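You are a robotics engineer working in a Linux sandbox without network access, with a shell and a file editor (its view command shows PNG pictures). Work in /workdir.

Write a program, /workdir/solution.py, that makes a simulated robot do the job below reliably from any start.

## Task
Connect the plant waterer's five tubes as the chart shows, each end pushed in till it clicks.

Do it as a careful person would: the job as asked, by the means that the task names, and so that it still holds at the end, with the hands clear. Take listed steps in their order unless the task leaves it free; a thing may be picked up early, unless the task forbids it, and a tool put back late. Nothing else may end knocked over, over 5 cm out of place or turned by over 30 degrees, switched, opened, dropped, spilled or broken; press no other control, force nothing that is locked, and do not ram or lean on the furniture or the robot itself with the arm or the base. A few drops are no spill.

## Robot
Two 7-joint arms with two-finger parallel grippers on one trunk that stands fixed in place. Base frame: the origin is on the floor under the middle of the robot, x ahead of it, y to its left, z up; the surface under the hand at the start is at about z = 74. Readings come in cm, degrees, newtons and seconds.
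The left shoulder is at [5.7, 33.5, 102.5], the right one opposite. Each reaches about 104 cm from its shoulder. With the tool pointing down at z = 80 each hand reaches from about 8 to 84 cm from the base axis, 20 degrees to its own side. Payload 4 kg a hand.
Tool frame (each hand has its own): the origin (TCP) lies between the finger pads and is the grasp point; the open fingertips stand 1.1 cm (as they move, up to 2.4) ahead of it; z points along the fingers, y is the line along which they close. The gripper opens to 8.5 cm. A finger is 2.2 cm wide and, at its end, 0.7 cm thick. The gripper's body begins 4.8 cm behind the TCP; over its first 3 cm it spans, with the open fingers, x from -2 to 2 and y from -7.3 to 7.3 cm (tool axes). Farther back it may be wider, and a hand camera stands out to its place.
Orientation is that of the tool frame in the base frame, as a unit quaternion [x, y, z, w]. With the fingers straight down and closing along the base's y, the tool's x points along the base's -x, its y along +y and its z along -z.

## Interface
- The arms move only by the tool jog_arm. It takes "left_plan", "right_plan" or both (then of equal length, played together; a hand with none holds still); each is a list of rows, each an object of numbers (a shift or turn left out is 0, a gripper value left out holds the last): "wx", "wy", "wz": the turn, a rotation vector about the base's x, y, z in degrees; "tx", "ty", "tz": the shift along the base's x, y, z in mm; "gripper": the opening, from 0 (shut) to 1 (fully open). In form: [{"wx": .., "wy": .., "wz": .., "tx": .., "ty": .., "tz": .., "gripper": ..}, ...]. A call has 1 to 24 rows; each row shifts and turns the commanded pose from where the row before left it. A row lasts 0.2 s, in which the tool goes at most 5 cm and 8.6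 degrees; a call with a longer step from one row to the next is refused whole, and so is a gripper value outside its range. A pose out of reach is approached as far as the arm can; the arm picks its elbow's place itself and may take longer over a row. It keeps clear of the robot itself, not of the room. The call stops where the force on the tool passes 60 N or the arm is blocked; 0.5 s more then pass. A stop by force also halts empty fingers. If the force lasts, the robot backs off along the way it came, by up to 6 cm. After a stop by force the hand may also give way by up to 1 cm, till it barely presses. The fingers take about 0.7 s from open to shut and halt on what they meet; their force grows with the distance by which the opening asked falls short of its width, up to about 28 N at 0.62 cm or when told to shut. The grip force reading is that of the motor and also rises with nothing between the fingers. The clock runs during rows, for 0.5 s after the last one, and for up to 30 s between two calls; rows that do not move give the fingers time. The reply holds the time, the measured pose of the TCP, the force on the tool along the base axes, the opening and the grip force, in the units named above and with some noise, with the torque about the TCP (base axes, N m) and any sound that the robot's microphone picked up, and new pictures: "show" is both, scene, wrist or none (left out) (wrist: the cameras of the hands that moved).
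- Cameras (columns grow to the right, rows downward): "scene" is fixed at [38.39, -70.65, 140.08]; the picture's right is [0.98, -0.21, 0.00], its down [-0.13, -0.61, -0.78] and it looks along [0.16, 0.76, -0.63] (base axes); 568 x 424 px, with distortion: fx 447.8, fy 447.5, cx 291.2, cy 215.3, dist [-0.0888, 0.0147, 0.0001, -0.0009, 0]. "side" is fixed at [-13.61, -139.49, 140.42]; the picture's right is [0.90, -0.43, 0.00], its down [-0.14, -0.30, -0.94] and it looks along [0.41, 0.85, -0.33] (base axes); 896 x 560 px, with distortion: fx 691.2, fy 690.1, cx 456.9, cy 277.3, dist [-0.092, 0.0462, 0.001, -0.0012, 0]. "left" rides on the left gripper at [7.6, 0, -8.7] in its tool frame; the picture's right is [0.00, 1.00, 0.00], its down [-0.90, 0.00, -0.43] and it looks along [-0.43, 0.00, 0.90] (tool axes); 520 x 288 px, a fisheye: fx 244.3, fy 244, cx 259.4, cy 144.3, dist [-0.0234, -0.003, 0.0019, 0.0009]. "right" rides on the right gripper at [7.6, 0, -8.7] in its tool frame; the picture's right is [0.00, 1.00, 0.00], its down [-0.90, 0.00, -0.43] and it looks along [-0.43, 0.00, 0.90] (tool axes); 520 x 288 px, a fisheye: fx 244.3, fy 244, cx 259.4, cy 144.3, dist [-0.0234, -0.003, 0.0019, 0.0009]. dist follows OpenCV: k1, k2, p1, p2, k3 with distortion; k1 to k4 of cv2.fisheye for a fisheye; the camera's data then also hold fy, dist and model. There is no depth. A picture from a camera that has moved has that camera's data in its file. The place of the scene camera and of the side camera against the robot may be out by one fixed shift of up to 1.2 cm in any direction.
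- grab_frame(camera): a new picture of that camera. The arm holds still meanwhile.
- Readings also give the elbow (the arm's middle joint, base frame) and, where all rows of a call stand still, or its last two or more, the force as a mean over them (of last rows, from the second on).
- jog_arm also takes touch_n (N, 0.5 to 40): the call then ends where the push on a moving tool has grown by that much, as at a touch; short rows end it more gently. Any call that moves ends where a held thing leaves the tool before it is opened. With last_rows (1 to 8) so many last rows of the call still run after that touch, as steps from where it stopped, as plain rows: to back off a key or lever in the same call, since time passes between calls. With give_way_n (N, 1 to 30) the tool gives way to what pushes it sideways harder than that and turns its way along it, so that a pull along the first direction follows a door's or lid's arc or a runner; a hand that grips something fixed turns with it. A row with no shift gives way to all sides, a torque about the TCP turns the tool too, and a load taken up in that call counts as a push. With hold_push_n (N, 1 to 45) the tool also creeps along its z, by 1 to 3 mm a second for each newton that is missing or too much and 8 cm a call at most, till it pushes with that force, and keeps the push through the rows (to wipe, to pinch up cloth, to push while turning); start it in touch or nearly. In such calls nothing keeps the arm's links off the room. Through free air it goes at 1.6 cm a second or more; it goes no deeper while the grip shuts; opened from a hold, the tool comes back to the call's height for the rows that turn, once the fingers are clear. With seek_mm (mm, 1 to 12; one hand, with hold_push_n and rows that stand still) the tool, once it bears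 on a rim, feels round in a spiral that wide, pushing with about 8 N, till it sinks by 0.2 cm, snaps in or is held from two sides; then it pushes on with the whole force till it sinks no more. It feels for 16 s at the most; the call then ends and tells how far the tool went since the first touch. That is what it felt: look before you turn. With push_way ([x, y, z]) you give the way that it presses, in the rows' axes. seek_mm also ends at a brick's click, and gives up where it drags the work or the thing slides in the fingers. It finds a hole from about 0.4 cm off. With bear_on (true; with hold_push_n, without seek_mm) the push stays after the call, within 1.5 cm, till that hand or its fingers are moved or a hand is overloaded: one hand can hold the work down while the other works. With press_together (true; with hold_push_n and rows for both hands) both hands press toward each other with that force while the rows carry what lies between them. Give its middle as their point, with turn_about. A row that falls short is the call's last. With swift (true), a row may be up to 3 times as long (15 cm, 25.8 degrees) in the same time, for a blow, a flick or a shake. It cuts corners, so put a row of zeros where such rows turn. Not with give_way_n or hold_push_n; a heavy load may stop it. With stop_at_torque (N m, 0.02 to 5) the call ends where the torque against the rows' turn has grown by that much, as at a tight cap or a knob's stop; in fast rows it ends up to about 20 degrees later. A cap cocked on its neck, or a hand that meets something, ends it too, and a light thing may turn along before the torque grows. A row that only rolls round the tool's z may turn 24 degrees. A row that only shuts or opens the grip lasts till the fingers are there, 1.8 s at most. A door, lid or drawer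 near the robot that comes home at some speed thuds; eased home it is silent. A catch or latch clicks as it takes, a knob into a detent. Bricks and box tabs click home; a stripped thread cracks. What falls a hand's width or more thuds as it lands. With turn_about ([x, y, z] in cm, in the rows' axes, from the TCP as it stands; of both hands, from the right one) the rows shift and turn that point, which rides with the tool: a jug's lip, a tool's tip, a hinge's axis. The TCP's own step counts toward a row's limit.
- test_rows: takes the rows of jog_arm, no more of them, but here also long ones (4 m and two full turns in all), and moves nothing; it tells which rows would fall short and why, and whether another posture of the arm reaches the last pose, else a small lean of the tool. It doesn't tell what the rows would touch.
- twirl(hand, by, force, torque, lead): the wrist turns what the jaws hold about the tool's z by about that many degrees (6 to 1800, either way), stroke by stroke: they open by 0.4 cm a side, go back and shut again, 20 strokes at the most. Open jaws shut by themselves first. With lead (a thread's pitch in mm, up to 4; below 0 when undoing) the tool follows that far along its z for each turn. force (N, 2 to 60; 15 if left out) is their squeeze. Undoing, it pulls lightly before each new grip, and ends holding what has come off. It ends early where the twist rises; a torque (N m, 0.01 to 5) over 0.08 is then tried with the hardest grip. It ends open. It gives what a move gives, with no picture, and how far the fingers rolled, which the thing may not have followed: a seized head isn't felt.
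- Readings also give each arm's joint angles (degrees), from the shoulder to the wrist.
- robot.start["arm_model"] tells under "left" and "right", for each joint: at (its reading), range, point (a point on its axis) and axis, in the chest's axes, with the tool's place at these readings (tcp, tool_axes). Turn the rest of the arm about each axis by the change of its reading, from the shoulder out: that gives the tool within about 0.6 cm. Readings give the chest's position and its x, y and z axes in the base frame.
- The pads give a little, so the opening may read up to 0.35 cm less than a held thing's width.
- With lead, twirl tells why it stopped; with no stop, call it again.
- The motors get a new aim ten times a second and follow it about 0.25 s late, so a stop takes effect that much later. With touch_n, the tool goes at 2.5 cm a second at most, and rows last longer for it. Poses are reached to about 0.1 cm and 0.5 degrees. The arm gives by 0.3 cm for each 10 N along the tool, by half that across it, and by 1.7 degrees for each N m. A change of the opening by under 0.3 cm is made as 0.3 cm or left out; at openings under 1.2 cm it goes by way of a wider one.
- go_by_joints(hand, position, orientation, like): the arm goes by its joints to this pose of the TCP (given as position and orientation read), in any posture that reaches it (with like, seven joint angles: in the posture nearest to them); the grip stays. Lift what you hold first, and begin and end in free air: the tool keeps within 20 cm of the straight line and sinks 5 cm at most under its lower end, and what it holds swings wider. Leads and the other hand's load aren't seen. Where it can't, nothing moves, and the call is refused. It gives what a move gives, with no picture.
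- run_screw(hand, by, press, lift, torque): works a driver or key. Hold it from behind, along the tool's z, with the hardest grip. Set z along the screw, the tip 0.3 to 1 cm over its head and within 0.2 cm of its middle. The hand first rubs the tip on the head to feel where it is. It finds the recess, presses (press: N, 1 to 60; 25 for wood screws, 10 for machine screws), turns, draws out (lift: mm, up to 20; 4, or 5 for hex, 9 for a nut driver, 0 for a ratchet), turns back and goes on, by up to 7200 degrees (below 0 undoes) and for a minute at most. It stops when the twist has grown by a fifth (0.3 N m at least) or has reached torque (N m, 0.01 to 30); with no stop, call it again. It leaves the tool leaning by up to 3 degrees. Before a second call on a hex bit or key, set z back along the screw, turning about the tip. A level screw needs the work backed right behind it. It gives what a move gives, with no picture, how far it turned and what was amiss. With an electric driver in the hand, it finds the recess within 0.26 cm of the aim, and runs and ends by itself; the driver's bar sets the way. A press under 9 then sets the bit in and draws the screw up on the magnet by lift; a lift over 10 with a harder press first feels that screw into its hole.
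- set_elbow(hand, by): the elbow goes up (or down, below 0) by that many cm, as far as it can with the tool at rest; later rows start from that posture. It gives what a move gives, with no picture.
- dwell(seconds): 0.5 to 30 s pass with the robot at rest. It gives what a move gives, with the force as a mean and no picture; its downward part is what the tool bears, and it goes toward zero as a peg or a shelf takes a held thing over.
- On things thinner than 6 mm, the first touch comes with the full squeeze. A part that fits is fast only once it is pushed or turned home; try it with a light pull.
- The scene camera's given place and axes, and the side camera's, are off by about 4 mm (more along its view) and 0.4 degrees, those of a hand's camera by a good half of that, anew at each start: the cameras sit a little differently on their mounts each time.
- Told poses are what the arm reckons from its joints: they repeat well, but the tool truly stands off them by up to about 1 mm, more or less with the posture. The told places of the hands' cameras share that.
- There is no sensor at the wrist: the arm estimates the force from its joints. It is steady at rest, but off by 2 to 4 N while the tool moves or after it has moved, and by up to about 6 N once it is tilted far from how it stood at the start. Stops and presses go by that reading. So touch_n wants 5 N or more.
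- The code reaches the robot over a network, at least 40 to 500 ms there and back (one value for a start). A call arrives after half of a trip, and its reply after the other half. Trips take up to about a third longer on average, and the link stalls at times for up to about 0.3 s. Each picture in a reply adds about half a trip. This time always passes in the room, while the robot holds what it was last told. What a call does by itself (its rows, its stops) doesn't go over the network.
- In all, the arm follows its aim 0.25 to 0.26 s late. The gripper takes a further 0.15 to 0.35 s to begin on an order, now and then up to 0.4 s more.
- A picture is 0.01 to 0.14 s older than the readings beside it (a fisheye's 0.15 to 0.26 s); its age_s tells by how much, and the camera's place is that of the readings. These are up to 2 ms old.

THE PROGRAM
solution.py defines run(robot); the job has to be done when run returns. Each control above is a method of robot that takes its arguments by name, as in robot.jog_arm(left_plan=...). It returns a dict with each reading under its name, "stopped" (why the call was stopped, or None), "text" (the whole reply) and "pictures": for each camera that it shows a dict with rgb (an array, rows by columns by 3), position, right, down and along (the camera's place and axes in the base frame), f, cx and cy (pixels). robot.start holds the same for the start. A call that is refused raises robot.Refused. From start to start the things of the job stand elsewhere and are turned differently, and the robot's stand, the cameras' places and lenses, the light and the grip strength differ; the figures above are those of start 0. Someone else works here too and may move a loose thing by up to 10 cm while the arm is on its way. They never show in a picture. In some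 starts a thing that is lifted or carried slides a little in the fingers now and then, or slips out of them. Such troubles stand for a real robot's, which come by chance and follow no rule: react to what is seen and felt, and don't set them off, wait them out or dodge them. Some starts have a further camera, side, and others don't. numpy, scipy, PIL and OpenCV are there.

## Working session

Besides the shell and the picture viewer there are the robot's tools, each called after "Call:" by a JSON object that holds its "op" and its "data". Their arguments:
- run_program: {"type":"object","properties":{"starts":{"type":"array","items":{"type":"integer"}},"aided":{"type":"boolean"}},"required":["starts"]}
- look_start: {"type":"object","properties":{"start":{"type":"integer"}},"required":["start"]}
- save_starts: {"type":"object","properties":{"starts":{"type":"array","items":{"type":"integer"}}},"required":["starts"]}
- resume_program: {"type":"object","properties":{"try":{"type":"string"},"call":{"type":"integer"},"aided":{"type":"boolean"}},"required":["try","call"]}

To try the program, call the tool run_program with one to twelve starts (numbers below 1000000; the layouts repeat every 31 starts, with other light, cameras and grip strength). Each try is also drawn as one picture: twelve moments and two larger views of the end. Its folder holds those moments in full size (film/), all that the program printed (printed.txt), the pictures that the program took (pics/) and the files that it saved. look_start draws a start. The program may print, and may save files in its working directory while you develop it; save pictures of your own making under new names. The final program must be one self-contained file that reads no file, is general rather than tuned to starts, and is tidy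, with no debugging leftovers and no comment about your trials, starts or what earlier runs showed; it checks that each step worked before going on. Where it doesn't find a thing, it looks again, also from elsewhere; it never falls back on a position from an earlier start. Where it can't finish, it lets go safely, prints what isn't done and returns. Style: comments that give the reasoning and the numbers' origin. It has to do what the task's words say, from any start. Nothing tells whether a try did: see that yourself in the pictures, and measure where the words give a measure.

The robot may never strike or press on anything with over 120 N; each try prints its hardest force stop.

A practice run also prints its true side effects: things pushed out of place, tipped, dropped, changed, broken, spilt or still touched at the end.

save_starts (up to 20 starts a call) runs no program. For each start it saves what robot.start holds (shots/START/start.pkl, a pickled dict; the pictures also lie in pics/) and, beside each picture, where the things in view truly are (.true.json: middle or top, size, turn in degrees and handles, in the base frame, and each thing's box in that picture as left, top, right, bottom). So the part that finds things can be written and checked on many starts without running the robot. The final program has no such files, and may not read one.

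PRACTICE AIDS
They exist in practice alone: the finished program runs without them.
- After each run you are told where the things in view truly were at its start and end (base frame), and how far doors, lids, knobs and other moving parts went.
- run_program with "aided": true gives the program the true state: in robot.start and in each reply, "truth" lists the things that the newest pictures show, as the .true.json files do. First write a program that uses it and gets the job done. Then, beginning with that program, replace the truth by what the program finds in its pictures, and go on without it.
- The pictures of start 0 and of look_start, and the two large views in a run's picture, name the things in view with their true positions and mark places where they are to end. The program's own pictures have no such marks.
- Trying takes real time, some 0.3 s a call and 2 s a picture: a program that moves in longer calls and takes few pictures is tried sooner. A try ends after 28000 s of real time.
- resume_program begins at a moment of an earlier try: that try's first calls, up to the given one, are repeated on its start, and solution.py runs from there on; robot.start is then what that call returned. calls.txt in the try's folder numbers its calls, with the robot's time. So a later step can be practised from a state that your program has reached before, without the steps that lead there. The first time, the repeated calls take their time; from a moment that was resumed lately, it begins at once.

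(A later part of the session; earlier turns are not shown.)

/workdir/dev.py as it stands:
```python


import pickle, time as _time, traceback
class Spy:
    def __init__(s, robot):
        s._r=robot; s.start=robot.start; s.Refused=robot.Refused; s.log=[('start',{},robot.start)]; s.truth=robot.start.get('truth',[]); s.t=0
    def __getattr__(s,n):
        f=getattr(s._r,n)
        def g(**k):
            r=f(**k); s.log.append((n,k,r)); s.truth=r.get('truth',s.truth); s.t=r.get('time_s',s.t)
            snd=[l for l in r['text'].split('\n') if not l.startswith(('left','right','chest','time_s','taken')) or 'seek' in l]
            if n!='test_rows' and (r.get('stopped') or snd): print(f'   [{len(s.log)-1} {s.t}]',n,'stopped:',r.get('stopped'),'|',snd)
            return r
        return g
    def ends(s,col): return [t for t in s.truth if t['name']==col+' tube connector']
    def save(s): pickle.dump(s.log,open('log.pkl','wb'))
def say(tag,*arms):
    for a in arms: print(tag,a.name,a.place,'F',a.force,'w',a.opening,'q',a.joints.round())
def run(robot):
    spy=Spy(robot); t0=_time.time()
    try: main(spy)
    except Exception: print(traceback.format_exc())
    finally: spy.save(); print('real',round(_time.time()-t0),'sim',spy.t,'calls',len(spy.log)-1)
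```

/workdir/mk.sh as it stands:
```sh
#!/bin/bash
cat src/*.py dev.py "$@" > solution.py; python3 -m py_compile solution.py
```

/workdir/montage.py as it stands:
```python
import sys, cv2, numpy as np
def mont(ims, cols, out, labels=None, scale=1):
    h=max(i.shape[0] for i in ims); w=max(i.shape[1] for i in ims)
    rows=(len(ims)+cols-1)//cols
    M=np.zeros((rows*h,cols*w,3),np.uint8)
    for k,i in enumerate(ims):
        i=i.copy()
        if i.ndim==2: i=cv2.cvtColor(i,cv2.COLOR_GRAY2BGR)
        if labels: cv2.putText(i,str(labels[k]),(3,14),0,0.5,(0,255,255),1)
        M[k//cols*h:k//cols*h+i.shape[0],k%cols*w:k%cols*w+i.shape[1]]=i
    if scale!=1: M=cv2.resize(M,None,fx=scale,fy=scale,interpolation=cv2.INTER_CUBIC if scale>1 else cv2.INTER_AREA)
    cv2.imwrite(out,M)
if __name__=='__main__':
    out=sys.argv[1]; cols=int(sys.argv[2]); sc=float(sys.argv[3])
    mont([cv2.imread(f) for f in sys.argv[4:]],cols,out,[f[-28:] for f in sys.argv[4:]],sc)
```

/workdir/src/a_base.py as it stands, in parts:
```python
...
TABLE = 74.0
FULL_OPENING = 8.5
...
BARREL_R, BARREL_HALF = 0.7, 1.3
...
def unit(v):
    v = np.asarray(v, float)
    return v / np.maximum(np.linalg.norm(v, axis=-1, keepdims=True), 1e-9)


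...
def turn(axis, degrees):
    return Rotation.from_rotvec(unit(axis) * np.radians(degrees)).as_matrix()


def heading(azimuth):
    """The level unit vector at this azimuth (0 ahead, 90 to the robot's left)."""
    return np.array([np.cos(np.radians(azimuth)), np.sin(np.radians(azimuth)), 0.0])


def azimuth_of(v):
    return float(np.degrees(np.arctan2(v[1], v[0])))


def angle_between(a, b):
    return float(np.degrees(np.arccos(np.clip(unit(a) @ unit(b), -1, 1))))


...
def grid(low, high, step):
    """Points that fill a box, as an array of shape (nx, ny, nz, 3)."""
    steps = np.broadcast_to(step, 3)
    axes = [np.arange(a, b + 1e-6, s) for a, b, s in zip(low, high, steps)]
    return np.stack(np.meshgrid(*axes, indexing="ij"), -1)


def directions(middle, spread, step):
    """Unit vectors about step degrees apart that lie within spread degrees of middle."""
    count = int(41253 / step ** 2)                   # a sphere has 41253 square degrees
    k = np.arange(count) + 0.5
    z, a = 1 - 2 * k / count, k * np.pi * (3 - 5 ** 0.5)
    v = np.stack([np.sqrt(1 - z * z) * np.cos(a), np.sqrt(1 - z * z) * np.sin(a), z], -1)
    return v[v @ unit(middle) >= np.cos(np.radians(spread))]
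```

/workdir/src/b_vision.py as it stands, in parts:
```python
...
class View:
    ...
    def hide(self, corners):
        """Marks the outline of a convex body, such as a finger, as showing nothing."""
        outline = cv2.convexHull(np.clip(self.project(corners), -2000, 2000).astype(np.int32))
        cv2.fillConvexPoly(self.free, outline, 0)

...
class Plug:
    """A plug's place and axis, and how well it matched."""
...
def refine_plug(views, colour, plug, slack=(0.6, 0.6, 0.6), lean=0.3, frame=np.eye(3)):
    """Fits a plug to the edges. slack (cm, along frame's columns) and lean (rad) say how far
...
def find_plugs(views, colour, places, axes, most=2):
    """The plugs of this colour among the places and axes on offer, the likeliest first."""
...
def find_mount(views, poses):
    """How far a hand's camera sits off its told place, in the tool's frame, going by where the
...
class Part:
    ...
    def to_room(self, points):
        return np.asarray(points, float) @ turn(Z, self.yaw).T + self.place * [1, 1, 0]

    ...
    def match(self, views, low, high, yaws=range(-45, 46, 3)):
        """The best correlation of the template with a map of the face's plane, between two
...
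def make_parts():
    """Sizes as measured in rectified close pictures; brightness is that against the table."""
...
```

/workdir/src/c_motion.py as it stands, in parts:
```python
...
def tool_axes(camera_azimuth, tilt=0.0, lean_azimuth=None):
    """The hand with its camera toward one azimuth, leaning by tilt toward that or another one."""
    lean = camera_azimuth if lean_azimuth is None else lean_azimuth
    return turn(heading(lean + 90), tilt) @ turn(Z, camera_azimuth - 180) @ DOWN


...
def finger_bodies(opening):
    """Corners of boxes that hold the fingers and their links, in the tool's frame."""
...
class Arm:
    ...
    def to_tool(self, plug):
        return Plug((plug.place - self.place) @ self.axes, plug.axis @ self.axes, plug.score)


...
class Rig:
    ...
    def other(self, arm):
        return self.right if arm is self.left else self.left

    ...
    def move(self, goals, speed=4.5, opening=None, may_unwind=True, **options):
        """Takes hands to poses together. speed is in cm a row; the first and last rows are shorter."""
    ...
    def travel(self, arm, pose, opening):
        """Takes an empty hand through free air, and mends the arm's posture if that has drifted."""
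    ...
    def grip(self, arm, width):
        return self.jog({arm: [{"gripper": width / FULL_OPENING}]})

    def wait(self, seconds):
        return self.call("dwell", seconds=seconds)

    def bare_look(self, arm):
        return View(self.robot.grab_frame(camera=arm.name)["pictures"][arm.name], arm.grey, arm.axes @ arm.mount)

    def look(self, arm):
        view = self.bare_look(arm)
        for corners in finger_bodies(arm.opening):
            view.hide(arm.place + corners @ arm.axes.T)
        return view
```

View /workdir/start0/pics/000_scene.png

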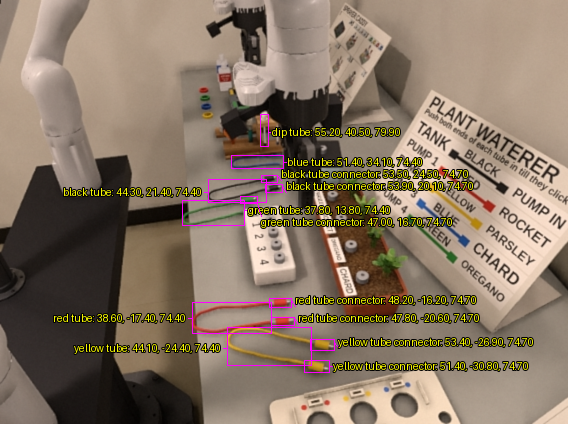

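```bash
cd /workdir && cat e5.py | head -50; cat frames.py load.py replay.py series.py; ls runs runs/007_start0; python3 -c "
import json;d=json.load(open('shots/0/pics/000_scene.true.json')) if False else None
import glob;print(glob.glob('shots/0/*')+glob.glob('shots/0/pics/*'))"
```

```text
np.set_printoptions(precision=2,suppress=True,linewidth=170)
def main(robot):
    job=Job(robot); job.choice=0; job.survey()
    colour={0:'red',1:'green',2:'black'}[int(round(robot.start['left_position'][0]*100))%3]
    print('COLOUR',colour)
    near,far=job.take_both(colour)
    p,part,q=CHART[colour]
    ports={near:job.parts['pump'].port(p),far:job.parts[part].port(q)}
    az={near:180+job.parts['pump'].yaw,far:85*far.side}
    job.move({a:job.over_port(a,ports[a]*[1,1,0]+92*Z,az[a],6) for a in ports},speed=2,may_unwind=False); say('over',near,far)
    V={a:[] for a in ports}
    for side in(2.5,-2.5):
        job.move({a:shifted(job.over_port(a,ports[a],az[a],3.5),[0,side,0]) for a in ports},speed=2,may_unwind=False)
        for a in ports: V[a].append(job.look(a))
    for a in ports:
        x,sh=find_port(V[a],ports[a],1.5); print('port',ports[a],x,sh); ports[a]=x
    for _ in range(2): job.move({a:job.over_port(a,ports[a],az[a],0.3) for a in ports},speed=1,may_unwind=False)
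    say('hover',near,far)
    for a in ports: job.look(a)
    for a in(far,near):
        job.wait(0.6); f0=a.force.copy()
        for k in range(40):
            r=job.jog({a:[{'tz':-1.0},{},{}]})
            print(a.name,k,a.to_room(a.held).tip-ports[a],a.force-f0,a.opening)
            if r['stopped'] or a.force[2]-f0[2]>35: break
        job.look(a)
        for k in range(30):
            r=job.jog({a:[{'tz':2.0},{},{}]})
            print(a.name,'up',k,a.to_room(a.held).tip-ports[a],a.force-f0,a.opening)
            if r['stopped'] or a.force[2]-f0[2]<-6 or k>10: break
        job.jog({a:[{'tz':-2.0},{},{}]})
        job.look(a)
    for a in(far,near):
        job.grip(a,3); job.move({a:shifted(a.pose,[0,0,-6])},speed=1.5); job.look(a); job.move({a:(a.place+15*Z,a.axes)}); job.look(a)
    print([t for t in robot.truth if t['name'].startswith(colour)])
    print('\n'*1+' '*2900)
import sys
from load import *
def frames(run):
    log=pickle.load(open(f'runs/{run}/log.pkl','rb'))
    return [(i,k['camera'],r) for i,(n,k,r) in enumerate(log) if n=='grab_frame']
if __name__=='__main__':
    fr=frames(sys.argv[1]); sel=eval(sys.argv[2]) if len(sys.argv)>2 else range(len(fr))
    sc=float(sys.argv[3]) if len(sys.argv)>3 else 0.75; cols=int(sys.argv[4]) if len(sys.argv)>4 else 4
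    sel=[j for j in sel if -len(fr)<=j<len(fr)]
    mont([fr[j][2]['pictures'][fr[j][1]]['rgb'][...,::-1] for j in sel],cols,'tmp/a.png',[f'{j} {fr[j][1][0]} call {fr[j][0]}' for j in sel],sc)
    print(len(fr))
import glob,pickle,time
exec(''.join(open(f).read() for f in sorted(glob.glob('/workdir/src/*.py'))))
from montage import mont
def show(v,scale=1):
    return cv2.resize(np.clip(v.rgb[...,::-1]*125,0,255).astype(np.uint8),None,fx=scale,fy=scale,interpolation=cv2.INTER_CUBIC)
def crop(v,centre,pts=None,half=3.0,size=220):
    c=v.project(centre); h=half/v.cm_per_pixel(centre); k=size/(2*h)
    M=np.array([[k,0,size/2-k*c[0]],[0,k,size/2-k*c[1]]])
    im=cv2.warpAffine(show(v),M,(size,size),flags=cv2.INTER_CUBIC)
    if pts is not None:
        for p in v.project(pts): cv2.circle(im,tuple(int(x) for x in np.round((M[:,:2]@p+M[:,2]))),1,(255,0,255),-1)
    return im
from load import *
import load
np.set_printoptions(precision=2,suppress=True,linewidth=190)
def views_of(run,calib=True):
    log=pickle.load(open(f'runs/{run}/log.pkl','rb')); A={n:Arm(n,log[0][2]) for n in('left','right')}; raw=[]
    for i,(n,k,r) in enumerate(log):
        if 'left_position' in r:
            for a in A.values(): a.read(r)
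        if n=='grab_frame': a=A[k['camera']]; raw.append((i,a.name,a.pose,a.opening,r))
    out=[]; G={}; M={}
    for c in A:
        own=[x for x in raw if x[1]==c]
        if not own: continue
        G[c]=View(own[0][4]['pictures'][c]).grey
        op=[x for x in own if x[3]>8.4][:3]
        M[c]=find_mount([View(x[4]['pictures'][c],G[c]) for x in op],[x[2] for x in op])[0] if op and calib else np.zeros(3)
    for i,c,pose,w,r in raw:
        v=View(r['pictures'][c],G[c],pose[1]@M[c])
        for b in finger_bodies(w): v.hide(pose[0]+b@pose[1].T)
        v.pose,v.truth,v.call,v.cam,v.opening=pose,r.get('truth',[]),i,c,w; out.append(v)
    return out,M
def true_plug(v,col,near):
    E=[e for e in v.truth if e['name']==col+' tube connector']
    return min(E,key=lambda e:dist(e['centre'],near)) if E else None
import sys
from load import *
np.set_printoptions(precision=2,suppress=True,linewidth=190)
log=pickle.load(open(f'runs/{sys.argv[1]}/log.pkl','rb')); col=sys.argv[2]; lo,hi=int(sys.argv[3]),int(sys.argv[4])
A=[Arm(n,log[0][2]) for n in('left','right')]; t=0
for i,(n,k,r) in enumerate(log):
    if 'left_position' in r:
        for a in A: a.read(r)
        t=r['time_s']
    if lo<=i<=hi:
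        E=[e for e in r.get('truth',[]) if e['name']==col+' tube connector']
        s=''
        for e in E:
            a=min(A,key=lambda a:dist(a.place,e['centre']))
            s+=f" | {e['centre']} y{e['yaw']:.0f} t{e['tilt']} {a.name[0]}{((e['centre']-a.place)@a.axes).round(1)}"
        print(i,t,n[:4],'w',A[0].opening,A[1].opening,s)
runs:
003_start4
004_start2
005_start2
006_start13
006_start14
006_start19
006_start25
006_start3
006_start9
007_start0
007_start2
007_start6

runs/007_start0:
calls.txt
film
film.png
log.pkl
pics
printed.txt
solution.py
['shots/0/start.pkl', 'shots/0/pics', 'shots/0/pics/000_scene.png', 'shots/0/pics/000_left.json', 'shots/0/pics/000_left.png', 'shots/0/pics/000_side.true.json', 'shots/0/pics/000_scene.json', 'shots/0/pics/000_scene.true.json', 'shots/0/pics/000_right.true.json', 'shots/0/pics/000_right.png', 'shots/0/pics/000_left.true.json', 'shots/0/pics/000_side.json', 'shots/0/pics/000_right.json', 'shots/0/pics/000_side.png']
```

```bash
cd /workdir && cat > src/d_task.py <<'EOF'


# ---------------------------------------------------------------------------- the job

# The chart: each tube's port on the pump, and the part and port at its far end.
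CHART = {"red": ("1", "trough", "ROCKET"), "yellow": ("2", "trough", "PARSLEY"),
         "green": ("4", "trough", "OREGANO"), "blue": ("3", "trough", "CHARD"),
         "black": ("IN", "tank", "TANK")}

SLANT = 35.0
HOLD = np.array([0.15, 0.0, 1.92])


def slant_pose(plug, azimuth):
    out = unit(heading(azimuth) - heading(azimuth) @ plug.axis * plug.axis)
    cos, sin = np.cos(np.radians(SLANT)), np.sin(np.radians(SLANT))
    x, z = sin * plug.axis + cos * out, cos * plug.axis - sin * out
    axes = np.column_stack([x, np.cross(z, x), z])
    return plug.place - axes @ HOLD, axes


def shifted(pose, offset):
    """The pose moved along its own axes."""
    return pose[0] + pose[1] @ offset, pose[1]


class Job(Rig):
    def __init__(self, robot):
        super().__init__(robot)
        self.parts = make_parts()

    def survey(self):
        shots = {arm: [] for arm in self.arms}
        for arm in self.arms:
            self.travel(arm, (np.array([38, 16 * arm.side, 109.0]), tool_axes(180)), FULL_OPENING)
        for tilt in (0, 22):
            self.move({arm: (np.array([38, 16 * arm.side, 109.0]), tool_axes(180, tilt)) for arm in self.arms})
            for arm in self.arms:
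                shots[arm].append((self.bare_look(arm), arm.pose))
                arm.grey = shots[arm][0][0].grey
        views = []
        for arm in self.arms:
            arm.mount, share = find_mount(*zip(*shots[arm]))
            print('mount', arm.mount, share)
            for view, (place, axes) in shots[arm]:
                view.eye += axes @ arm.mount
                for corners in finger_bodies(FULL_OPENING):
                    view.hide(place + corners @ axes.T)
                views.append(view)
        pump = self.parts["pump"]
        score, pump.place, pump.yaw = pump.match(views, (25, -25), (65, 25))
        print('pump', score, pump.place, pump.yaw)
        for name, low, high in (("trough", (5, -16), (24, 8)), ("tank", (3, 10), (27, 36))):
            part = self.parts[name]
            score, part.place, part.yaw = part.match(views, pump.place[:2] + low, pump.place[:2] + high)
            print(name, score, part.place, part.yaw)

    def look_over(self, arm):
        middle = self.parts["pump"].place * [1, 1, 0] + [0, 20 * arm.side, TABLE + BARREL_R]
        self.travel(arm, (middle + [-9, 0, 28], tool_axes(180)), FULL_OPENING)
        return self.look(arm), middle

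    def pick_up(self, arm, colour):
        view, middle = self.look_over(arm)
        level = np.array([heading(a) for a in range(0, 360, 10)])
        plugs = find_plugs([view], colour, grid(middle - [20, 14, 0], middle + [18, 14, 0], 0.15), level)
        print('lying', [(p.place, azimuth_of(p.axis), p.score) for p in plugs])
        plug = plugs[self.choice]
        pose = plug.place + 2.0 * Z, tool_axes(azimuth_of(-plug.axis))
        views = []
        for side in (2.5, -2.5):
            self.move({arm: shifted(pose, [0, side, -8])}, opening={arm: 2.8})
            views.append(self.look(arm))
        plug = find_plugs(views, colour, grid(plug.place - [1.5, 1.5, 0.4], plug.place + [1.5, 1.5, 1.6], 0.15),
                          directions(plug.axis, 30, 8), 1)[0]
        plug = refine_plug(views, colour, plug)
        print('near', plug.place, plug.axis, plug.score, [t['centre'] for t in self.robot.ends(colour)])
        pose = np.r_[plug.place[:2], max(plug.place[2] - 0.3, TABLE + BARREL_R) + 2.0], tool_axes(azimuth_of(-plug.axis))
        self.move({arm: shifted(pose, [0, 0, -2.5])})
        self.move({arm: pose}, speed=0.5, touch_n=12)
        self.grip(arm, 0)
        say('picked', arm)
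        self.move({arm: shifted(pose, [0, 0, -27])}, speed=3)

    def take_hanging(self, arm, colour, guess, axis, azimuth):
        axes, views = tool_axes(azimuth, SLANT), []
        for side in (6, -6):
            self.move({arm: shifted((guess, axes), [1.5, side, -11])}, opening={arm: FULL_OPENING})
            if side > 0:
                self.wait(2.5)
            views.append(self.look(arm))
        say('viewed', *self.arms)
        plug = find_plugs(views, colour, grid(guess - [7, 7, 5], guess + [7, 7, 5], 0.25), directions(axis, 35, 8), 1)[0]
        print('hanging', guess, plug.place, plug.axis, plug.score, [t['centre'] for t in self.robot.ends(colour)])
        plug = refine_plug(views, colour, plug)
        print('refined', plug.place, plug.axis, plug.score)
        pose, views = slant_pose(plug, azimuth), []
        for side in (3, -3):
            self.move({arm: shifted(pose, [0, side, -6])})
            views.append(self.look(arm))
        plug = refine_plug(views, colour, plug)
        print('close  ', plug.place, plug.axis, plug.score, [t['centre'] for t in self.robot.ends(colour)])
        pose = slant_pose(plug, azimuth)
        self.move({arm: shifted(pose, [0, 0, -5])}, opening={arm: 4.0})
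        self.move({arm: pose}, speed=1.5)
        again = refine_plug([self.look(arm)], colour, plug, (0.2, 0.2, 0.2), 0.05)
        print('between', again.place, again.axis, again.score)
        self.grip(arm, 0)
        say('took', *self.arms)
        held = arm.to_tool(plug)
        arm.held = Plug(held.place * [1, 0, 1], held.axis * [1, 0, 1])
        seen = arm.to_tool(refine_plug([self.look(arm)], colour, arm.to_room(arm.held), (0.2, 0.2, 0.2), 0.05))
        print('held', arm.held.place, arm.held.axis, 'seen', seen.place, seen.axis, seen.score,
              [((t['centre'] - arm.place) @ arm.axes) for t in self.robot.ends(colour)])

    def take_both(self, colour):
        near = self.right if colour in ("red", "yellow", "black") else self.left
        far = self.other(near)
        picker = far if colour == "black" else near
        taker = self.other(picker)
        pump = self.parts["pump"].place
        spot = np.array([np.clip(pump[0] - 2, 44, 49), 0, 99])
        home = {near: 180 - 10 * near.side, far: 85 * far.side}
        back = 100 * picker.side
        self.travel(taker, (np.array([spot[0] - 5, 24 * taker.side, 110]), tool_axes(home[taker], 20)), FULL_OPENING)
        self.pick_up(picker, colour)
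        self.move({picker: (spot + 9.2 * heading(back) + 18.8 * Z, tool_axes(back + 180, 30, back))}, speed=3)
        self.take_hanging(taker, colour, spot, 0.34 * heading(back) - Z, home[taker])
        up = spot + 8 * heading(home[taker]) + 15 * Z, tool_axes(home[taker], -3)
        self.move({taker: up, picker: (spot + 8 * heading(back) + 4 * Z, picker.axes)}, speed=2, may_unwind=False)
        say('swap', *self.arms)
        self.look(taker); self.look(picker)
        self.grip(picker, FULL_OPENING)
        self.move({picker: shifted(picker.pose, [0, 0, -10])})
        self.look(taker)
        self.take_hanging(picker, colour, spot, 0.34 * heading(home[taker]) - Z, home[picker])
        return near, far

    def over_port(self, arm, port, azimuth, height):
        axes = tool_axes(azimuth, SLANT)
        axis = axes @ arm.held.axis
        axes = turn(np.cross(axis, -Z), angle_between(axis, -Z)) @ axes
        return port + height * Z - axes @ arm.held.tip, axes
EOF
grep -n RIM src/a_base.py; ./mk.sh e5.py
```

```text
17:RIM = 1.22      # the barrel's edges are rounded, so its rims show this far from its middle
```

Call:
{"op": "run_program", "data": {"starts": [0,2,6], "aided": true}}

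```text
start 0: the program ran to its end; ended at 62 s after 46 calls; force stops 0; side effects: wt red tube a is still touched; wt red tube is still touched; picture: runs/008_start0/film.png
truly, at the start (base frame, cm): blue tube middle [51.4, 34.1, 74.4]; blue tube connector middle [61.3, 33.8, 74.7], turned -113.0 degrees; blue tube connector middle [59.6, 29.7, 74.7], turned -113.0 degrees; black tube middle [44.3, 21.4, 74.4]; black tube connector middle [53.5, 24.5, 74.7], turned -85.0 degrees; black tube connector middle [53.9, 20.1, 74.7], turned -85.0 degrees; green tube middle [37.8, 13.8, 74.4]; green tube connector middle [47.0, 16.7, 74.7], turned -86.0 degrees; green tube connector middle [47.4, 12.3, 74.7], turned -86.0 degrees; red tube middle [38.6, -17.4, 74.4]; red tube connector middle [48.2, -16.2, 74.7], turned -96.0 degrees; red tube connector middle [47.8, -20.6, 74.7], turned -96.0 degrees; yellow tube middle [44.1, -24.4, 74.4]; yellow tube connector middle [53.4, -26.9, 74.7], turned -118.0 degrees; yellow tube connector middle [51.4, -30.8, 74.7], turned -118.0 degrees; dip tube middle [55.2, 40.5, 79.9], turned 90.0 degrees
truly, at the end (base frame, cm): blue tube middle [51.4, 34.1, 74.4]; blue tube connector middle [61.3, 33.8, 74.7], turned -113.0 degrees; blue tube connector middle [59.6, 29.7, 74.7], turned -113.0 degrees; black tube middle [44.3, 21.4, 74.4]; black tube connector middle [53.5, 24.5, 74.7], turned -85.0 degrees; black tube connector middle [53.9, 20.1, 74.7], turned -85.0 degrees; green tube middle [37.8, 13.8, 74.4]; green tube connector middle [47.0, 16.7, 74.7], turned -86.0 degrees; green tube connector middle [47.4, 12.3, 74.7], turned -86.0 degrees; red tube middle [41.8, 1.9, 110.4]; red tube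 connector middle [47.9, 7.8, 111.4], turned -134.0 degrees; red tube connector middle [41.1, 5.4, 97.4], turned -122.0 degrees; yellow tube middle [44.1, -24.4, 74.4]; yellow tube connector middle [53.4, -26.9, 74.7], turned -118.0 degrees; yellow tube connector middle [51.4, -30.8, 74.7], turned -118.0 degrees; drip pump middle [48.7, -1.2, 76.8], turned -92.0 degrees
81.2] -3.0
tank 0.6649452447891235 [65.2 19.1 84.6] -12.0
COLOUR red
lying [(array([ 47.75, -20.85,  74.7 ]), -10.000000000000004, 1.0), (array([ 48.05, -16.35,  74.7 ]), -10.000000000000004, 0.9981126189231873)]
near [ 47.61 -20.63  74.57] [ 0.99 -0.11  0.  ] 1.0 [[48.2, -16.2, 74.7], [47.8, -20.6, 74.7]]
picked right [ 47.59 -20.66  76.87] F [-0.24 -1.23 -0.07] w 1.4 q [ -5.  45. -32. 108.  38.  38. 124.]
viewed left [ 41.95   7.98 107.11] F [ 2.8  0.5 -0.9] w 8.52 q [-30.  20. -56.  98. -20.  61. -99.]
viewed right [ 45.67  -9.05 117.78] F [-0.5 -0.7 -1.1] w 1.4 q [-16.  12. -37.  79. -19.  77.  62.]
hanging [47.3  0.  99. ] [51.3  -1.25 98.75] [ 0.05 -0.36 -0.93] 0.9765585660934448 [[51.2, -1.1, 98.8], [45.8, -8.2, 115.9]]
refined [51.19 -1.08 98.83] [-0.01 -0.33 -0.94] 0.984375
close   [51.19 -1.09 98.89] [-0.   -0.35 -0.94] 1.0 [[51.2, -1.1, 98.8], [45.8, -8.2, 115.9]]
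between [51.16 -1.3  98.75] [-0.   -0.34 -0.94] 1.0
took left [ 51.26   0.38 100.08] F [3.18 1.94 1.36] w 1.36 q [-24.  47. -56.  94. -25.  42. -84.]
took right [ 45.68  -9.06 117.78] F [-0.95 -0.55 -0.95] w 1.4 q [-16.  12. -37.  79. -19.  77.  62.]
held [0.15 0.   1.89] [0.57 0.   0.82] seen [-0.03  0.09  2.11] [0.55 0.02 0.83] 0.53125 [array([-0.32,  0.01,  2.55]), array([-18.24,  -4.29,  -1.57])]
swap left [ 47.96   8.   114.02] F [ 1.4 -1.  -1.4] w 1.36 q [  17.   29.  -31.   55.   17.  101. -127.]
swap right [ 45.87  -7.87 102.95] F [-1.1  0.3  0. ] w 1.4 q [-14.  18. -37. 101. -19.  51.  70.]
viewed left [ 47.96   8.   114.01] F [ 2.9  0.1 -0.7] w 1.36 q [  17.   29.  -31.   55.   17.  101. -127.]
viewed right [ 40.94  -7.27 107.21] F [-0.6 -0.6 -1. ] w 8.52 q [  3.   1. -49. 112.  34.  46. 119.]
Traceback (most recent call last):
  File "solution.py", line 845, in run
    try: main(spy)
         ~~~~^^^^^
  File "solution.py", line 855, in main
    near,far=job.take_both(colour)
             ~~~~~~~~~~~~~^^^^^^^^
  File "solution.py", line 817, in take_both
    self.take_hanging(picker, colour, spot, 0.34 * heading(home[taker]) - Z, home[picker])
    ~~~~~~~~~~~~~~~~~^^^^^^^^^^^^^^^^^^^^^^^^^^^^^^^^^^^^^^^^^^^^^^^^^^^^^^^^^^^^^^^^^^^^^
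  File "solution.py", line 774, in take_hanging
    plug = find_plugs(views, colour, grid(guess - [7, 7, 5], guess + [7, 7, 5], 0.25), directions(axis, 35, 8), 1)[0]
           ~~~~~~~~~~~~~~~~~~~~~~~~~~~~~~~~~~~~~~~~~~~~~~~~~~~~~~~~~~~~~~~~~~~~~~~~~~~~~~~~~~~~~~~~~~~~~~~~~~~~~~~^^^
IndexError: list index out of range

real 115 sim 61.6 calls 46

start 2: the program ran to its end; ended at 224 s after 176 calls; force stops 0; side effects: none; picture: runs/008_start2/film.png
truly, at the start (base frame, cm): blue tube middle [38.9, 27.1, 74.4]; blue tube connector middle [48.5, 28.1, 74.7], turned -98.0 degrees; blue tube connector middle [48.0, 23.7, 74.7], turned -97.0 degrees; black tube middle [36.5, 17.7, 74.4]; black tube connector middle [45.9, 20.2, 74.7], turned -89.0 degrees; black tube connector middle [46.0, 15.7, 74.7], turned -89.0 degrees; green tube middle [35.5, 8.1, 74.4]; green tube connector middle [44.7, 11.3, 74.7], turned -84.0 degrees; green tube connector middle [45.1, 6.9, 74.7], turned -84.0 degrees; red tube middle [38.7, -24.2, 74.4]; red tube connector middle [47.8, -20.7, 74.7], turned -83.0 degrees; red tube connector middle [48.3, -25.1, 74.7], turned -83.0 degrees; yellow tube middle [27.8, -37.8, 74.3]; yellow tube connector middle [36.3, -33.2, 74.7], turned -75.0 degrees; yellow tube connector middle [37.4, -37.4, 74.7], turned -75.0 degrees; sealed water tank middle [58.9, 18.7, 79.6], turned -103.0 degrees
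truly, at the end (base frame, cm): blue tube middle [38.9, 27.1, 74.4]; blue tube connector middle [48.5, 28.1, 74.7], turned -98.0 degrees; blue tube connector middle [48.0, 23.7, 74.7], turned -97.0 degrees; black tube middle [36.5, 17.7, 74.4]; black tube connector middle [45.9, 20.2, 74.7], turned -89.0 degrees; black tube connector middle [46.0, 15.7, 74.7], turned -89.0 degrees; green tube middle [46.6, -19.9, 87.1]; green tube connector middle [45.9, -19.7, 76.0], turned 96.0 degrees; green tube connector middle [45.6, -14.4, 80.7], turned 98.0 degrees; red tube middle [38.7, -24.2, 74.4]; red tube connector middle [47.8, -20.8, 74.7], turned -83.0 degrees; red tube connector middle [48.3, -25.1, 74.7], turned -82.0 degrees; yellow tube middle [27.8, -37.8, 74.3]; yellow tube connector middle [36.3, -33.2, 74.7], turned -75.0 degrees; yellow tube connector middle [37.4, -37.4, 74.7], turned -75.0 degrees; drip pump middle [44.2, -6.9, 76.8], turned -89.0 degrees
                                                                                                                                                                                                                                                                                                                                                                                                                                                                                                                                                                                                                                                                                                                                                                                                                                                                                                                                                                                                                                                                                                                                                                                                                                                                                                                                                                                                                                                                       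                                                                                                                                                                                                                                                                                                                                                                                                                                                                                                                                                                                                                                                                                                                                                                                                                                                                                                                                                                                                                                                                                               
real 466 sim 223.9 calls 176

start 6: the program ran to its end; ended at 203 s after 172 calls; force stops 0; side effects: none; picture: runs/008_start6/film.png
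truly, at the start (base frame, cm): blue tube middle [38.9, 28.6, 74.4]; blue tube connector middle [48.5, 28.6, 74.7], turned -103.0 degrees; blue tube connector middle [47.5, 24.3, 74.7], turned -103.0 degrees; black tube middle [33.7, 18.1, 74.4]; black tube connector middle [43.3, 19.2, 74.7], turned -97.0 degrees; black tube connector middle [42.8, 14.9, 74.7], turned -97.0 degrees; green tube middle [34.3, 10.8, 74.4]; green tube connector middle [44.0, 10.7, 74.7], turned -104.0 degrees; green tube connector middle [42.9, 6.4, 74.7], turned -104.0 degrees; red tube middle [38.8, -20.8, 74.4]; red tube connector middle [48.5, -20.9, 74.7], turned -104.0 degrees; red tube connector middle [47.4, -25.2, 74.7], turned -104.0 degrees; yellow tube middle [38.3, -32.0, 74.4]; yellow tube connector middle [47.9, -30.9, 74.7], turned -97.0 degrees; yellow tube connector middle [47.4, -35.2, 74.7], turned -97.0 degrees; herb trough middle [59.1, -9.9, 79.6], turned -92.0 degrees
truly, at the end (base frame, cm): blue tube middle [38.9, 28.6, 74.4]; blue tube connector middle [48.5, 28.6, 74.7], turned -103.0 degrees; blue tube connector middle [47.5, 24.3, 74.7], turned -103.0 degrees; black tube middle [51.6, 3.7, 86.5]; black tube connector middle [49.8, 5.8, 76.0], turned -115.0 degrees; black tube connector middle [46.4, 0.1, 80.8], turned -80.0 degrees; green tube middle [34.3, 10.8, 74.4]; green tube connector middle [44.0, 10.7, 74.7], turned -104.0 degrees; green tube connector middle [42.9, 6.4, 74.7], turned -104.0 degrees; red tube middle [38.8, -20.8, 74.4]; red tube connector middle [48.5, -20.9, 74.7], turned -104.0 degrees; red tube connector middle [47.4, -25.2, 74.7], turned -104.0 degrees; yellow tube middle [38.3, -32.0, 74.4]; yellow tube connector middle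 [47.9, -30.9, 74.7], turned -97.0 degrees; yellow tube connector middle [47.4, -35.2, 74.7], turned -97.0 degrees; drip pump middle [44.3, -7.3, 76.8], turned -96.0 degrees
                                                                                                                                                                                                                                                                                                                                                                                                                                                                                                                                                                                                                                                                                                                                                                                                                                                                                                                                                                                                                                                                                                                                                                                                                                                                                                                                                                                                                                                                                                                                                                                                                                                                                                                                                                                                                                                                                                                                                                                                                                                                                                                                                                                                                                                                                                                  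                                                                                                                                                                                                                                                    
real 397 sim 202.3 calls 172
```

```bash
cd /workdir && cut -c1-210 runs/008_start2/printed.txt | grep -v '^ *$' | head -170
```

```text
mount [-0.26 -0.04  0.24] 0.9741379310344828
mount [-0.29 -0.08  0.42] 0.7068965517241379
pump 0.7728734016418457 [45.1 -6.2 79. ] 3.0
trough 0.8641014695167542 [ 59.1 -12.2  81.2] 0.0
tank 0.6804625988006592 [59.2 18.5 84.6] -12.0
COLOUR green
lying [(array([45.05,  7.  , 74.7 ]), 10.0, 0.9695940017700195), (array([44.6 , 11.05, 74.7 ]), 0.0, 0.9662579298019409)]
near [45.06  6.89 74.47] [0.99 0.1  0.01] 1.0 [[44.7, 11.3, 74.7], [45.1, 6.9, 74.7]]
picked left [45.07  6.88 76.72] F [ 1.78 -0.1   1.92] w 1.39 q [ 18.  46. -25. 101.  28.  39. 116.]
viewed left [ 42.43   8.99 117.73] F [-0.8  0.  -0.2] w 1.39 q [ -5.   6. -22.  84. -25.  77.  66.]
viewed right [ 50.69  -7.   107.12] F [-1.2  0.5 -2.2] w 8.52 q [ -23.   34.  -56.   81.   -6.   65. -108.]
hanging [44.  0. 99.] [39.75 -1.   98.75] [-0.1   0.31 -0.95] 1.0 [[39.7, -1.0, 98.8], [42.6, 8.0, 116.0]]
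refined [39.72 -1.03 98.75] [-0.13  0.3  -0.95] 0.984375
close   [39.62 -0.82 98.72] [-0.13  0.27 -0.95] 0.984375 [[39.7, -1.0, 98.8], [42.6, 8.0, 116.0]]
between [39.8  -0.37 98.63] [-0.12  0.32 -0.94] 1.0
took left [ 42.42   8.98 117.73] F [-0.74  0.08  0.08] w 1.39 q [ -5.   6. -22.  84. -25.  77.  66.]
took right [ 39.86  -2.2  100.04] F [-0.24 -0.22 -1.05] w 1.36 q [-32.  40. -66. 110. -22.  39. -95.]
held [ 0.16 -0.    1.92] [0.57 0.   0.82] seen [-0.29  0.08  2.15] [0.46 0.02 0.89] 0.625 [array([-0.8 , -0.01,  2.98]), array([-18.88,  -1.96,  -2.47])]
swap left [ 42.6    7.87 102.99] F [-0.1  0.5  1.9] w 1.39 q [ -4.  12. -24. 106. -28.  52.  76.]
swap right [ 44.65  -7.99 114.06] F [ 0.3  0.4 -2.9] w 1.36 q [  12.   27.  -42.   61.   20.  101. -133.]
viewed left [ 35.5   -4.6  107.19] F [-1.2  0.4  0.7] w 8.52 q [ 31.  16. -50. 100.  50.  65.  91.]
viewed right [ 44.66  -8.01 114.04] F [-0.5  0.3 -2. ] w 1.36 q [  12.   27.  -42.   61.   20.  101. -133.]
hanging [44.  0. 99.] [45.    0.75 97.75] [-0.02 -0.23 -0.97] 0.9959278106689453 [[44.6, -7.4, 111.1], [45.1, 0.7, 97.8]]
refined [45.    0.71 97.88] [-0.03 -0.25 -0.97] 0.9375
close   [45.15  0.63 97.76] [-0.03 -0.24 -0.97] 0.890625 [[44.6, -7.4, 111.1], [45.1, 0.7, 97.8]]
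between [45.28  0.66 97.75] [-0.06 -0.25 -0.97] 0.875
took left [44.25  1.18 99.33] F [-1.59 -0.36  0.11] w 1.39 q [ 15.  13. -36. 119.  58.  23.  87.]
took right [ 44.66  -7.97 114.04] F [ 1.37  0.04 -1.07] w 1.36 q [  12.   27.  -42.   61.   20.  101. -133.]
held [0.15 0.   1.88] [0.57 0.   0.82] seen [0.07 0.05 1.92] [0.57 0.03 0.82] 0.40625 [array([ -6.97, -10.94,  -6.51]), array([ 0.17, -0.03,  1.84])]
over left [ 44.57 -13.91 101.72] F [0.2 0.  1.1] w 1.39 q [ 48.  37. -33.  76.  57.  73.  84.]
over right [ 59.23 -17.3  101.69] F [-0.4 -0.4 -0.6] w 1.36 q [-27.  46. -52.  70.  -0.  72. -98.]
port [ 45.5  -13.83  79.6 ] [ 45.59 -14.4   79.55] 0.75
port [ 59.1  -16.33  81.8 ] [ 59.32 -16.12  81.75] 0.9305555555555556
hover left [ 44.68 -14.46  83.65] F [-0.2 -0.9  0.2] w 1.39 q [ 52.  50. -25.  88.  70.  56.  62.]
hover right [ 59.43 -17.18  85.84] F [-0.4 -0.4 -2.6] w 1.36 q [-27.  57. -48.  81.   4.  53. -92.]
right 0 [ 0.05 -0.08  0.24] [-0.12  0.38  0.18] 1.36
right 1 [0.07 0.05 0.13] [-0.51 -0.21 -0.07] 1.36
right 2 [ 0.06 -0.03  0.03] [-0.81 -1.19 -0.28] 1.36
right 3 [ 0.04 -0.01 -0.08] [-0.72 -1.    0.17] 1.36
right 4 [ 0.03 -0.01 -0.08] [-0.77 -1.29  0.18] 1.36
right 5 [ 0.01  0.01 -0.18] [-0.49 -0.31  0.84] 1.36
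right 6 [ 0.01 -0.01 -0.31] [-0.33 -0.11  0.99] 1.36
right 7 [ 0.04  0.   -0.5 ] [0.09 0.04 1.52] 1.36
right 8 [ 0.02  0.01 -0.6 ] [-0.03 -0.04  1.22] 1.36
right 9 [ 0.02  0.01 -0.6 ] [ 0.04 -0.05  1.03] 1.36
right 10 [ 0.02  0.01 -0.61] [-0.27 -0.32  3.48] 1.36
right 11 [ 0.03  0.03 -0.6 ] [-0.71 -0.58  5.58] 1.36
right 12 [ 0.04  0.03 -0.61] [-1.04 -0.74  7.23] 1.36
right 13 [ 0.07  0.1  -0.64] [-1.1  -0.05  8.51] 1.36
right 14 [ 0.08  0.12 -0.64] [-1.36 -0.09 10.07] 1.36
right 15 [ 0.09  0.16 -0.66] [-1.65  0.24 11.47] 1.33
right 16 [ 0.1   0.19 -0.69] [-1.73  0.98 12.95] 1.33
right 17 [ 0.1   0.19 -0.7 ] [-0.22  1.17 12.87] 1.33
right 18 [ 0.1   0.21 -0.71] [-0.48  1.   14.24] 1.33
right 19 [ 0.1   0.23 -0.77] [-1.04  0.8  15.38] 1.33
right 20 [ 0.07 -0.05 -1.13] [-1.76 -0.42 12.91] 0.0
right 21 [ 0.08 -0.04 -1.13] [-1.33 -0.56 14.63] 0.0
right 22 [ 0.08 -0.04 -1.14] [-3.4  -1.06 16.81] 0.0
right 23 [ 0.08 -0.04 -1.14] [-2.25 -1.09 18.15] 0.0
right 24 [ 0.08 -0.04 -1.14] [-4.36 -1.6  20.37] 0.0
right 25 [ 0.08 -0.03 -1.14] [-3.21 -1.65 21.71] 0.0
right 26 [ 0.08 -0.03 -1.14] [-5.26 -2.11 23.85] 0.0
right 27 [ 0.08 -0.03 -1.14] [-4.14 -2.14 25.29] 0.0
right 28 [ 0.08 -0.03 -1.14] [-4.55 -2.39 27.04] 0.0
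right 29 [ 0.08 -0.03 -1.14] [-5.   -2.65 28.81] 0.0
right 30 [ 0.08 -0.03 -1.14] [-5.5  -2.92 30.62] 0.0
right 31 [ 0.09 -0.04 -1.14] [-5.99 -3.18 32.34] 0.0
right 32 [ 0.09 -0.04 -1.14] [-6.41 -3.44 34.14] 0.0
right 33 [ 0.09 -0.04 -1.15] [-6.92 -3.68 35.93] 0.0
right up 0 [ 0.09 -0.03 -1.14] [-5.85 -3.12 32.57] 0.0
right up 1 [ 0.09 -0.03 -1.14] [-4.87 -2.57 29.11] 0.0
right up 2 [ 0.09 -0.03 -1.14] [-3.97 -2.   25.56] 0.0
right up 3 [ 0.08 -0.03 -1.14] [-3.   -1.44 21.98] 0.0
right up 4 [ 0.09 -0.04 -1.14] [-2.08 -0.88 18.51] 0.0
right up 5 [ 0.09 -0.04 -1.13] [-1.22 -0.32 15.06] 0.0
right up 6 [ 0.08 -0.03 -1.13] [-0.28  0.21 11.44] 0.0
right up 7 [ 0.09 -0.04 -1.13] [0.66 0.76 7.95] 0.0
right up 8 [ 0.07 -0.05 -1.13] [1.26 1.11 4.62] 0.0
   [112 148.0] jog_arm stopped: stopped in row 3 (right hand): the held thing left the tool; the commanded pose is now the measured one | ['stopped in row 3 (right hand): the held thing left the tool; the comma
right up 9 [ 0.05 -0.02 -1.07] [0.4  0.37 1.52] 0.0
left 0 [ 0.03 -0.03  0.24] [-0.15  0.28 -0.14] 1.39
left 1 [ 0.03 -0.05  0.16] [-0.12  0.21  0.17] 1.39
left 2 [ 0.04 -0.02  0.04] [0.61 0.26 0.12] 1.39
left 3 [ 0.01 -0.01 -0.07] [-0.22 -0.28  0.75] 1.39
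left 4 [ 0.03 -0.01 -0.12] [-0.31 -0.31  1.66] 1.39
left 5 [ 0.03 -0.01 -0.16] [ 0.04 -0.55  2.57] 1.39
left 6 [ 0.    0.01 -0.22] [ 0.63 -0.1   3.98] 1.39
left 7 [ 0.    0.01 -0.24] [0.54 0.11 4.51] 1.39
left 8 [ 0.02 -0.02 -0.29] [0.39 0.33 6.05] 1.39
left 9 [ 0.02 -0.02 -0.31] [0.31 0.52 6.51] 1.39
left 10 [ 0.02 -0.02 -0.33] [-0.09  1.05  8.06] 1.39
left 11 [ 0.03 -0.01 -0.42] [-0.48  0.75  8.95] 1.39
left 12 [ 0.03 -0.01 -0.45] [-0.77  1.09  9.99] 1.39
left 13 [ 0.   -0.01 -0.49] [-0.75  1.78 11.59] 1.39
left 14 [ 0.01 -0.02 -0.53] [-1.15  2.29 12.95] 1.39
left 15 [ 0.01 -0.02 -0.54] [-1.25  2.42 13.43] 1.39
left 16 [ 0.02  0.01 -0.55] [-1.58  2.85 14.61] 1.39
left 17 [ 0.02  0.01 -0.57] [-2.08  3.73 16.1 ] 1.39
   [134 175.1] jog_arm stopped: None | ['heard: snap']
left 18 [ 0.03 -0.01 -0.99] [-0.61  2.93 11.58] 1.39
left 19 [ 0.03 -0.02 -1.  ] [-0.8   3.05 11.54] 1.39
left 20 [ 0.03 -0.02 -1.  ] [-1.18  3.54 12.99] 1.39
left 21 [ 0.04 -0.02 -1.  ] [-1.54  4.01 14.51] 1.39
left 22 [ 0.04 -0.02 -1.  ] [-1.93  4.48 16.01] 1.39
left 23 [ 0.04 -0.02 -1.  ] [-2.36  4.95 17.53] 1.39
left 24 [ 0.04 -0.02 -1.  ] [-2.74  5.43 19.01] 1.39
left 25 [ 0.05 -0.02 -0.99] [-3.12  5.89 20.53] 1.39
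left 26 [ 0.05 -0.02 -1.  ] [-3.51  6.34 22.04] 1.39
left 27 [ 0.05 -0.03 -1.  ] [-3.87  6.72 23.45] 1.39
left 28 [ 0.06 -0.03 -1.01] [-4.32  7.2  24.95] 1.39
left 29 [ 0.06 -0.03 -1.01] [-4.76  7.6  26.39] 1.39
left 30 [ 0.07 -0.04 -1.02] [-5.21  8.01 27.84] 1.39
left 31 [ 0.09 -0.04 -1.03] [-5.6   8.4  29.22] 1.39
left 32 [ 0.08 -0.03 -1.06] [-5.66  8.85 30.21] 1.39
left 33 [ 0.08 -0.04 -1.06] [-6.21  9.46 31.98] 1.39
left 34 [ 0.08 -0.03 -1.06] [-6.62  9.91 33.56] 1.39
left 35 [ 0.09 -0.03 -1.06] [-7.01 10.38 35.05] 1.39
left up 0 [ 0.09 -0.03 -1.06] [-6.23  9.41 32.16] 1.39
left up 1 [ 0.09 -0.04 -1.07] [-5.47  8.5  29.09] 1.39
left up 2 [ 0.09 -0.04 -1.07] [-4.7   7.57 26.08] 1.39
left up 3 [ 0.09 -0.03 -1.07] [-3.94  6.71 23.04] 1.39
left up 4 [ 0.09 -0.04 -1.07] [-3.13  5.81 20.04] 1.39
left up 5 [ 0.08 -0.04 -1.06] [-2.33  4.95 17.12] 1.39
left up 6 [ 0.09 -0.04 -1.06] [-1.52  4.03 14.08] 1.39
left up 7 [ 0.08 -0.03 -1.07] [-0.71  3.1  11.1 ] 1.39
left up 8 [ 0.09 -0.04 -1.07] [0.05 2.19 8.03] 1.39
left up 9 [ 0.08 -0.03 -1.06] [0.88 1.19 5.  ] 1.39
left up 10 [ 0.09 -0.03 -1.07] [1.7  0.17 1.79] 1.39
left up 11 [ 0.1  -0.02 -1.06] [ 1.8  -0.72 -3.34] 1.39
[{'name': 'green tube', 'centre': [46.6, -19.9, 87.1], 'corners': [[45.6, -14.5, 83.3], [47.1, -23.9, 90.4], [47.1, -23.9, 90.4], [45.7, -14.4, 82.7]], 'top_z': 93.3}, {'name': 'green tube connector', 'centre':
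real 466 sim 223.9 calls 176
```

```bash
cd /workdir && python3 frames.py 008_start2 'range(7,32)' 0.6 5
```

```text
36
```

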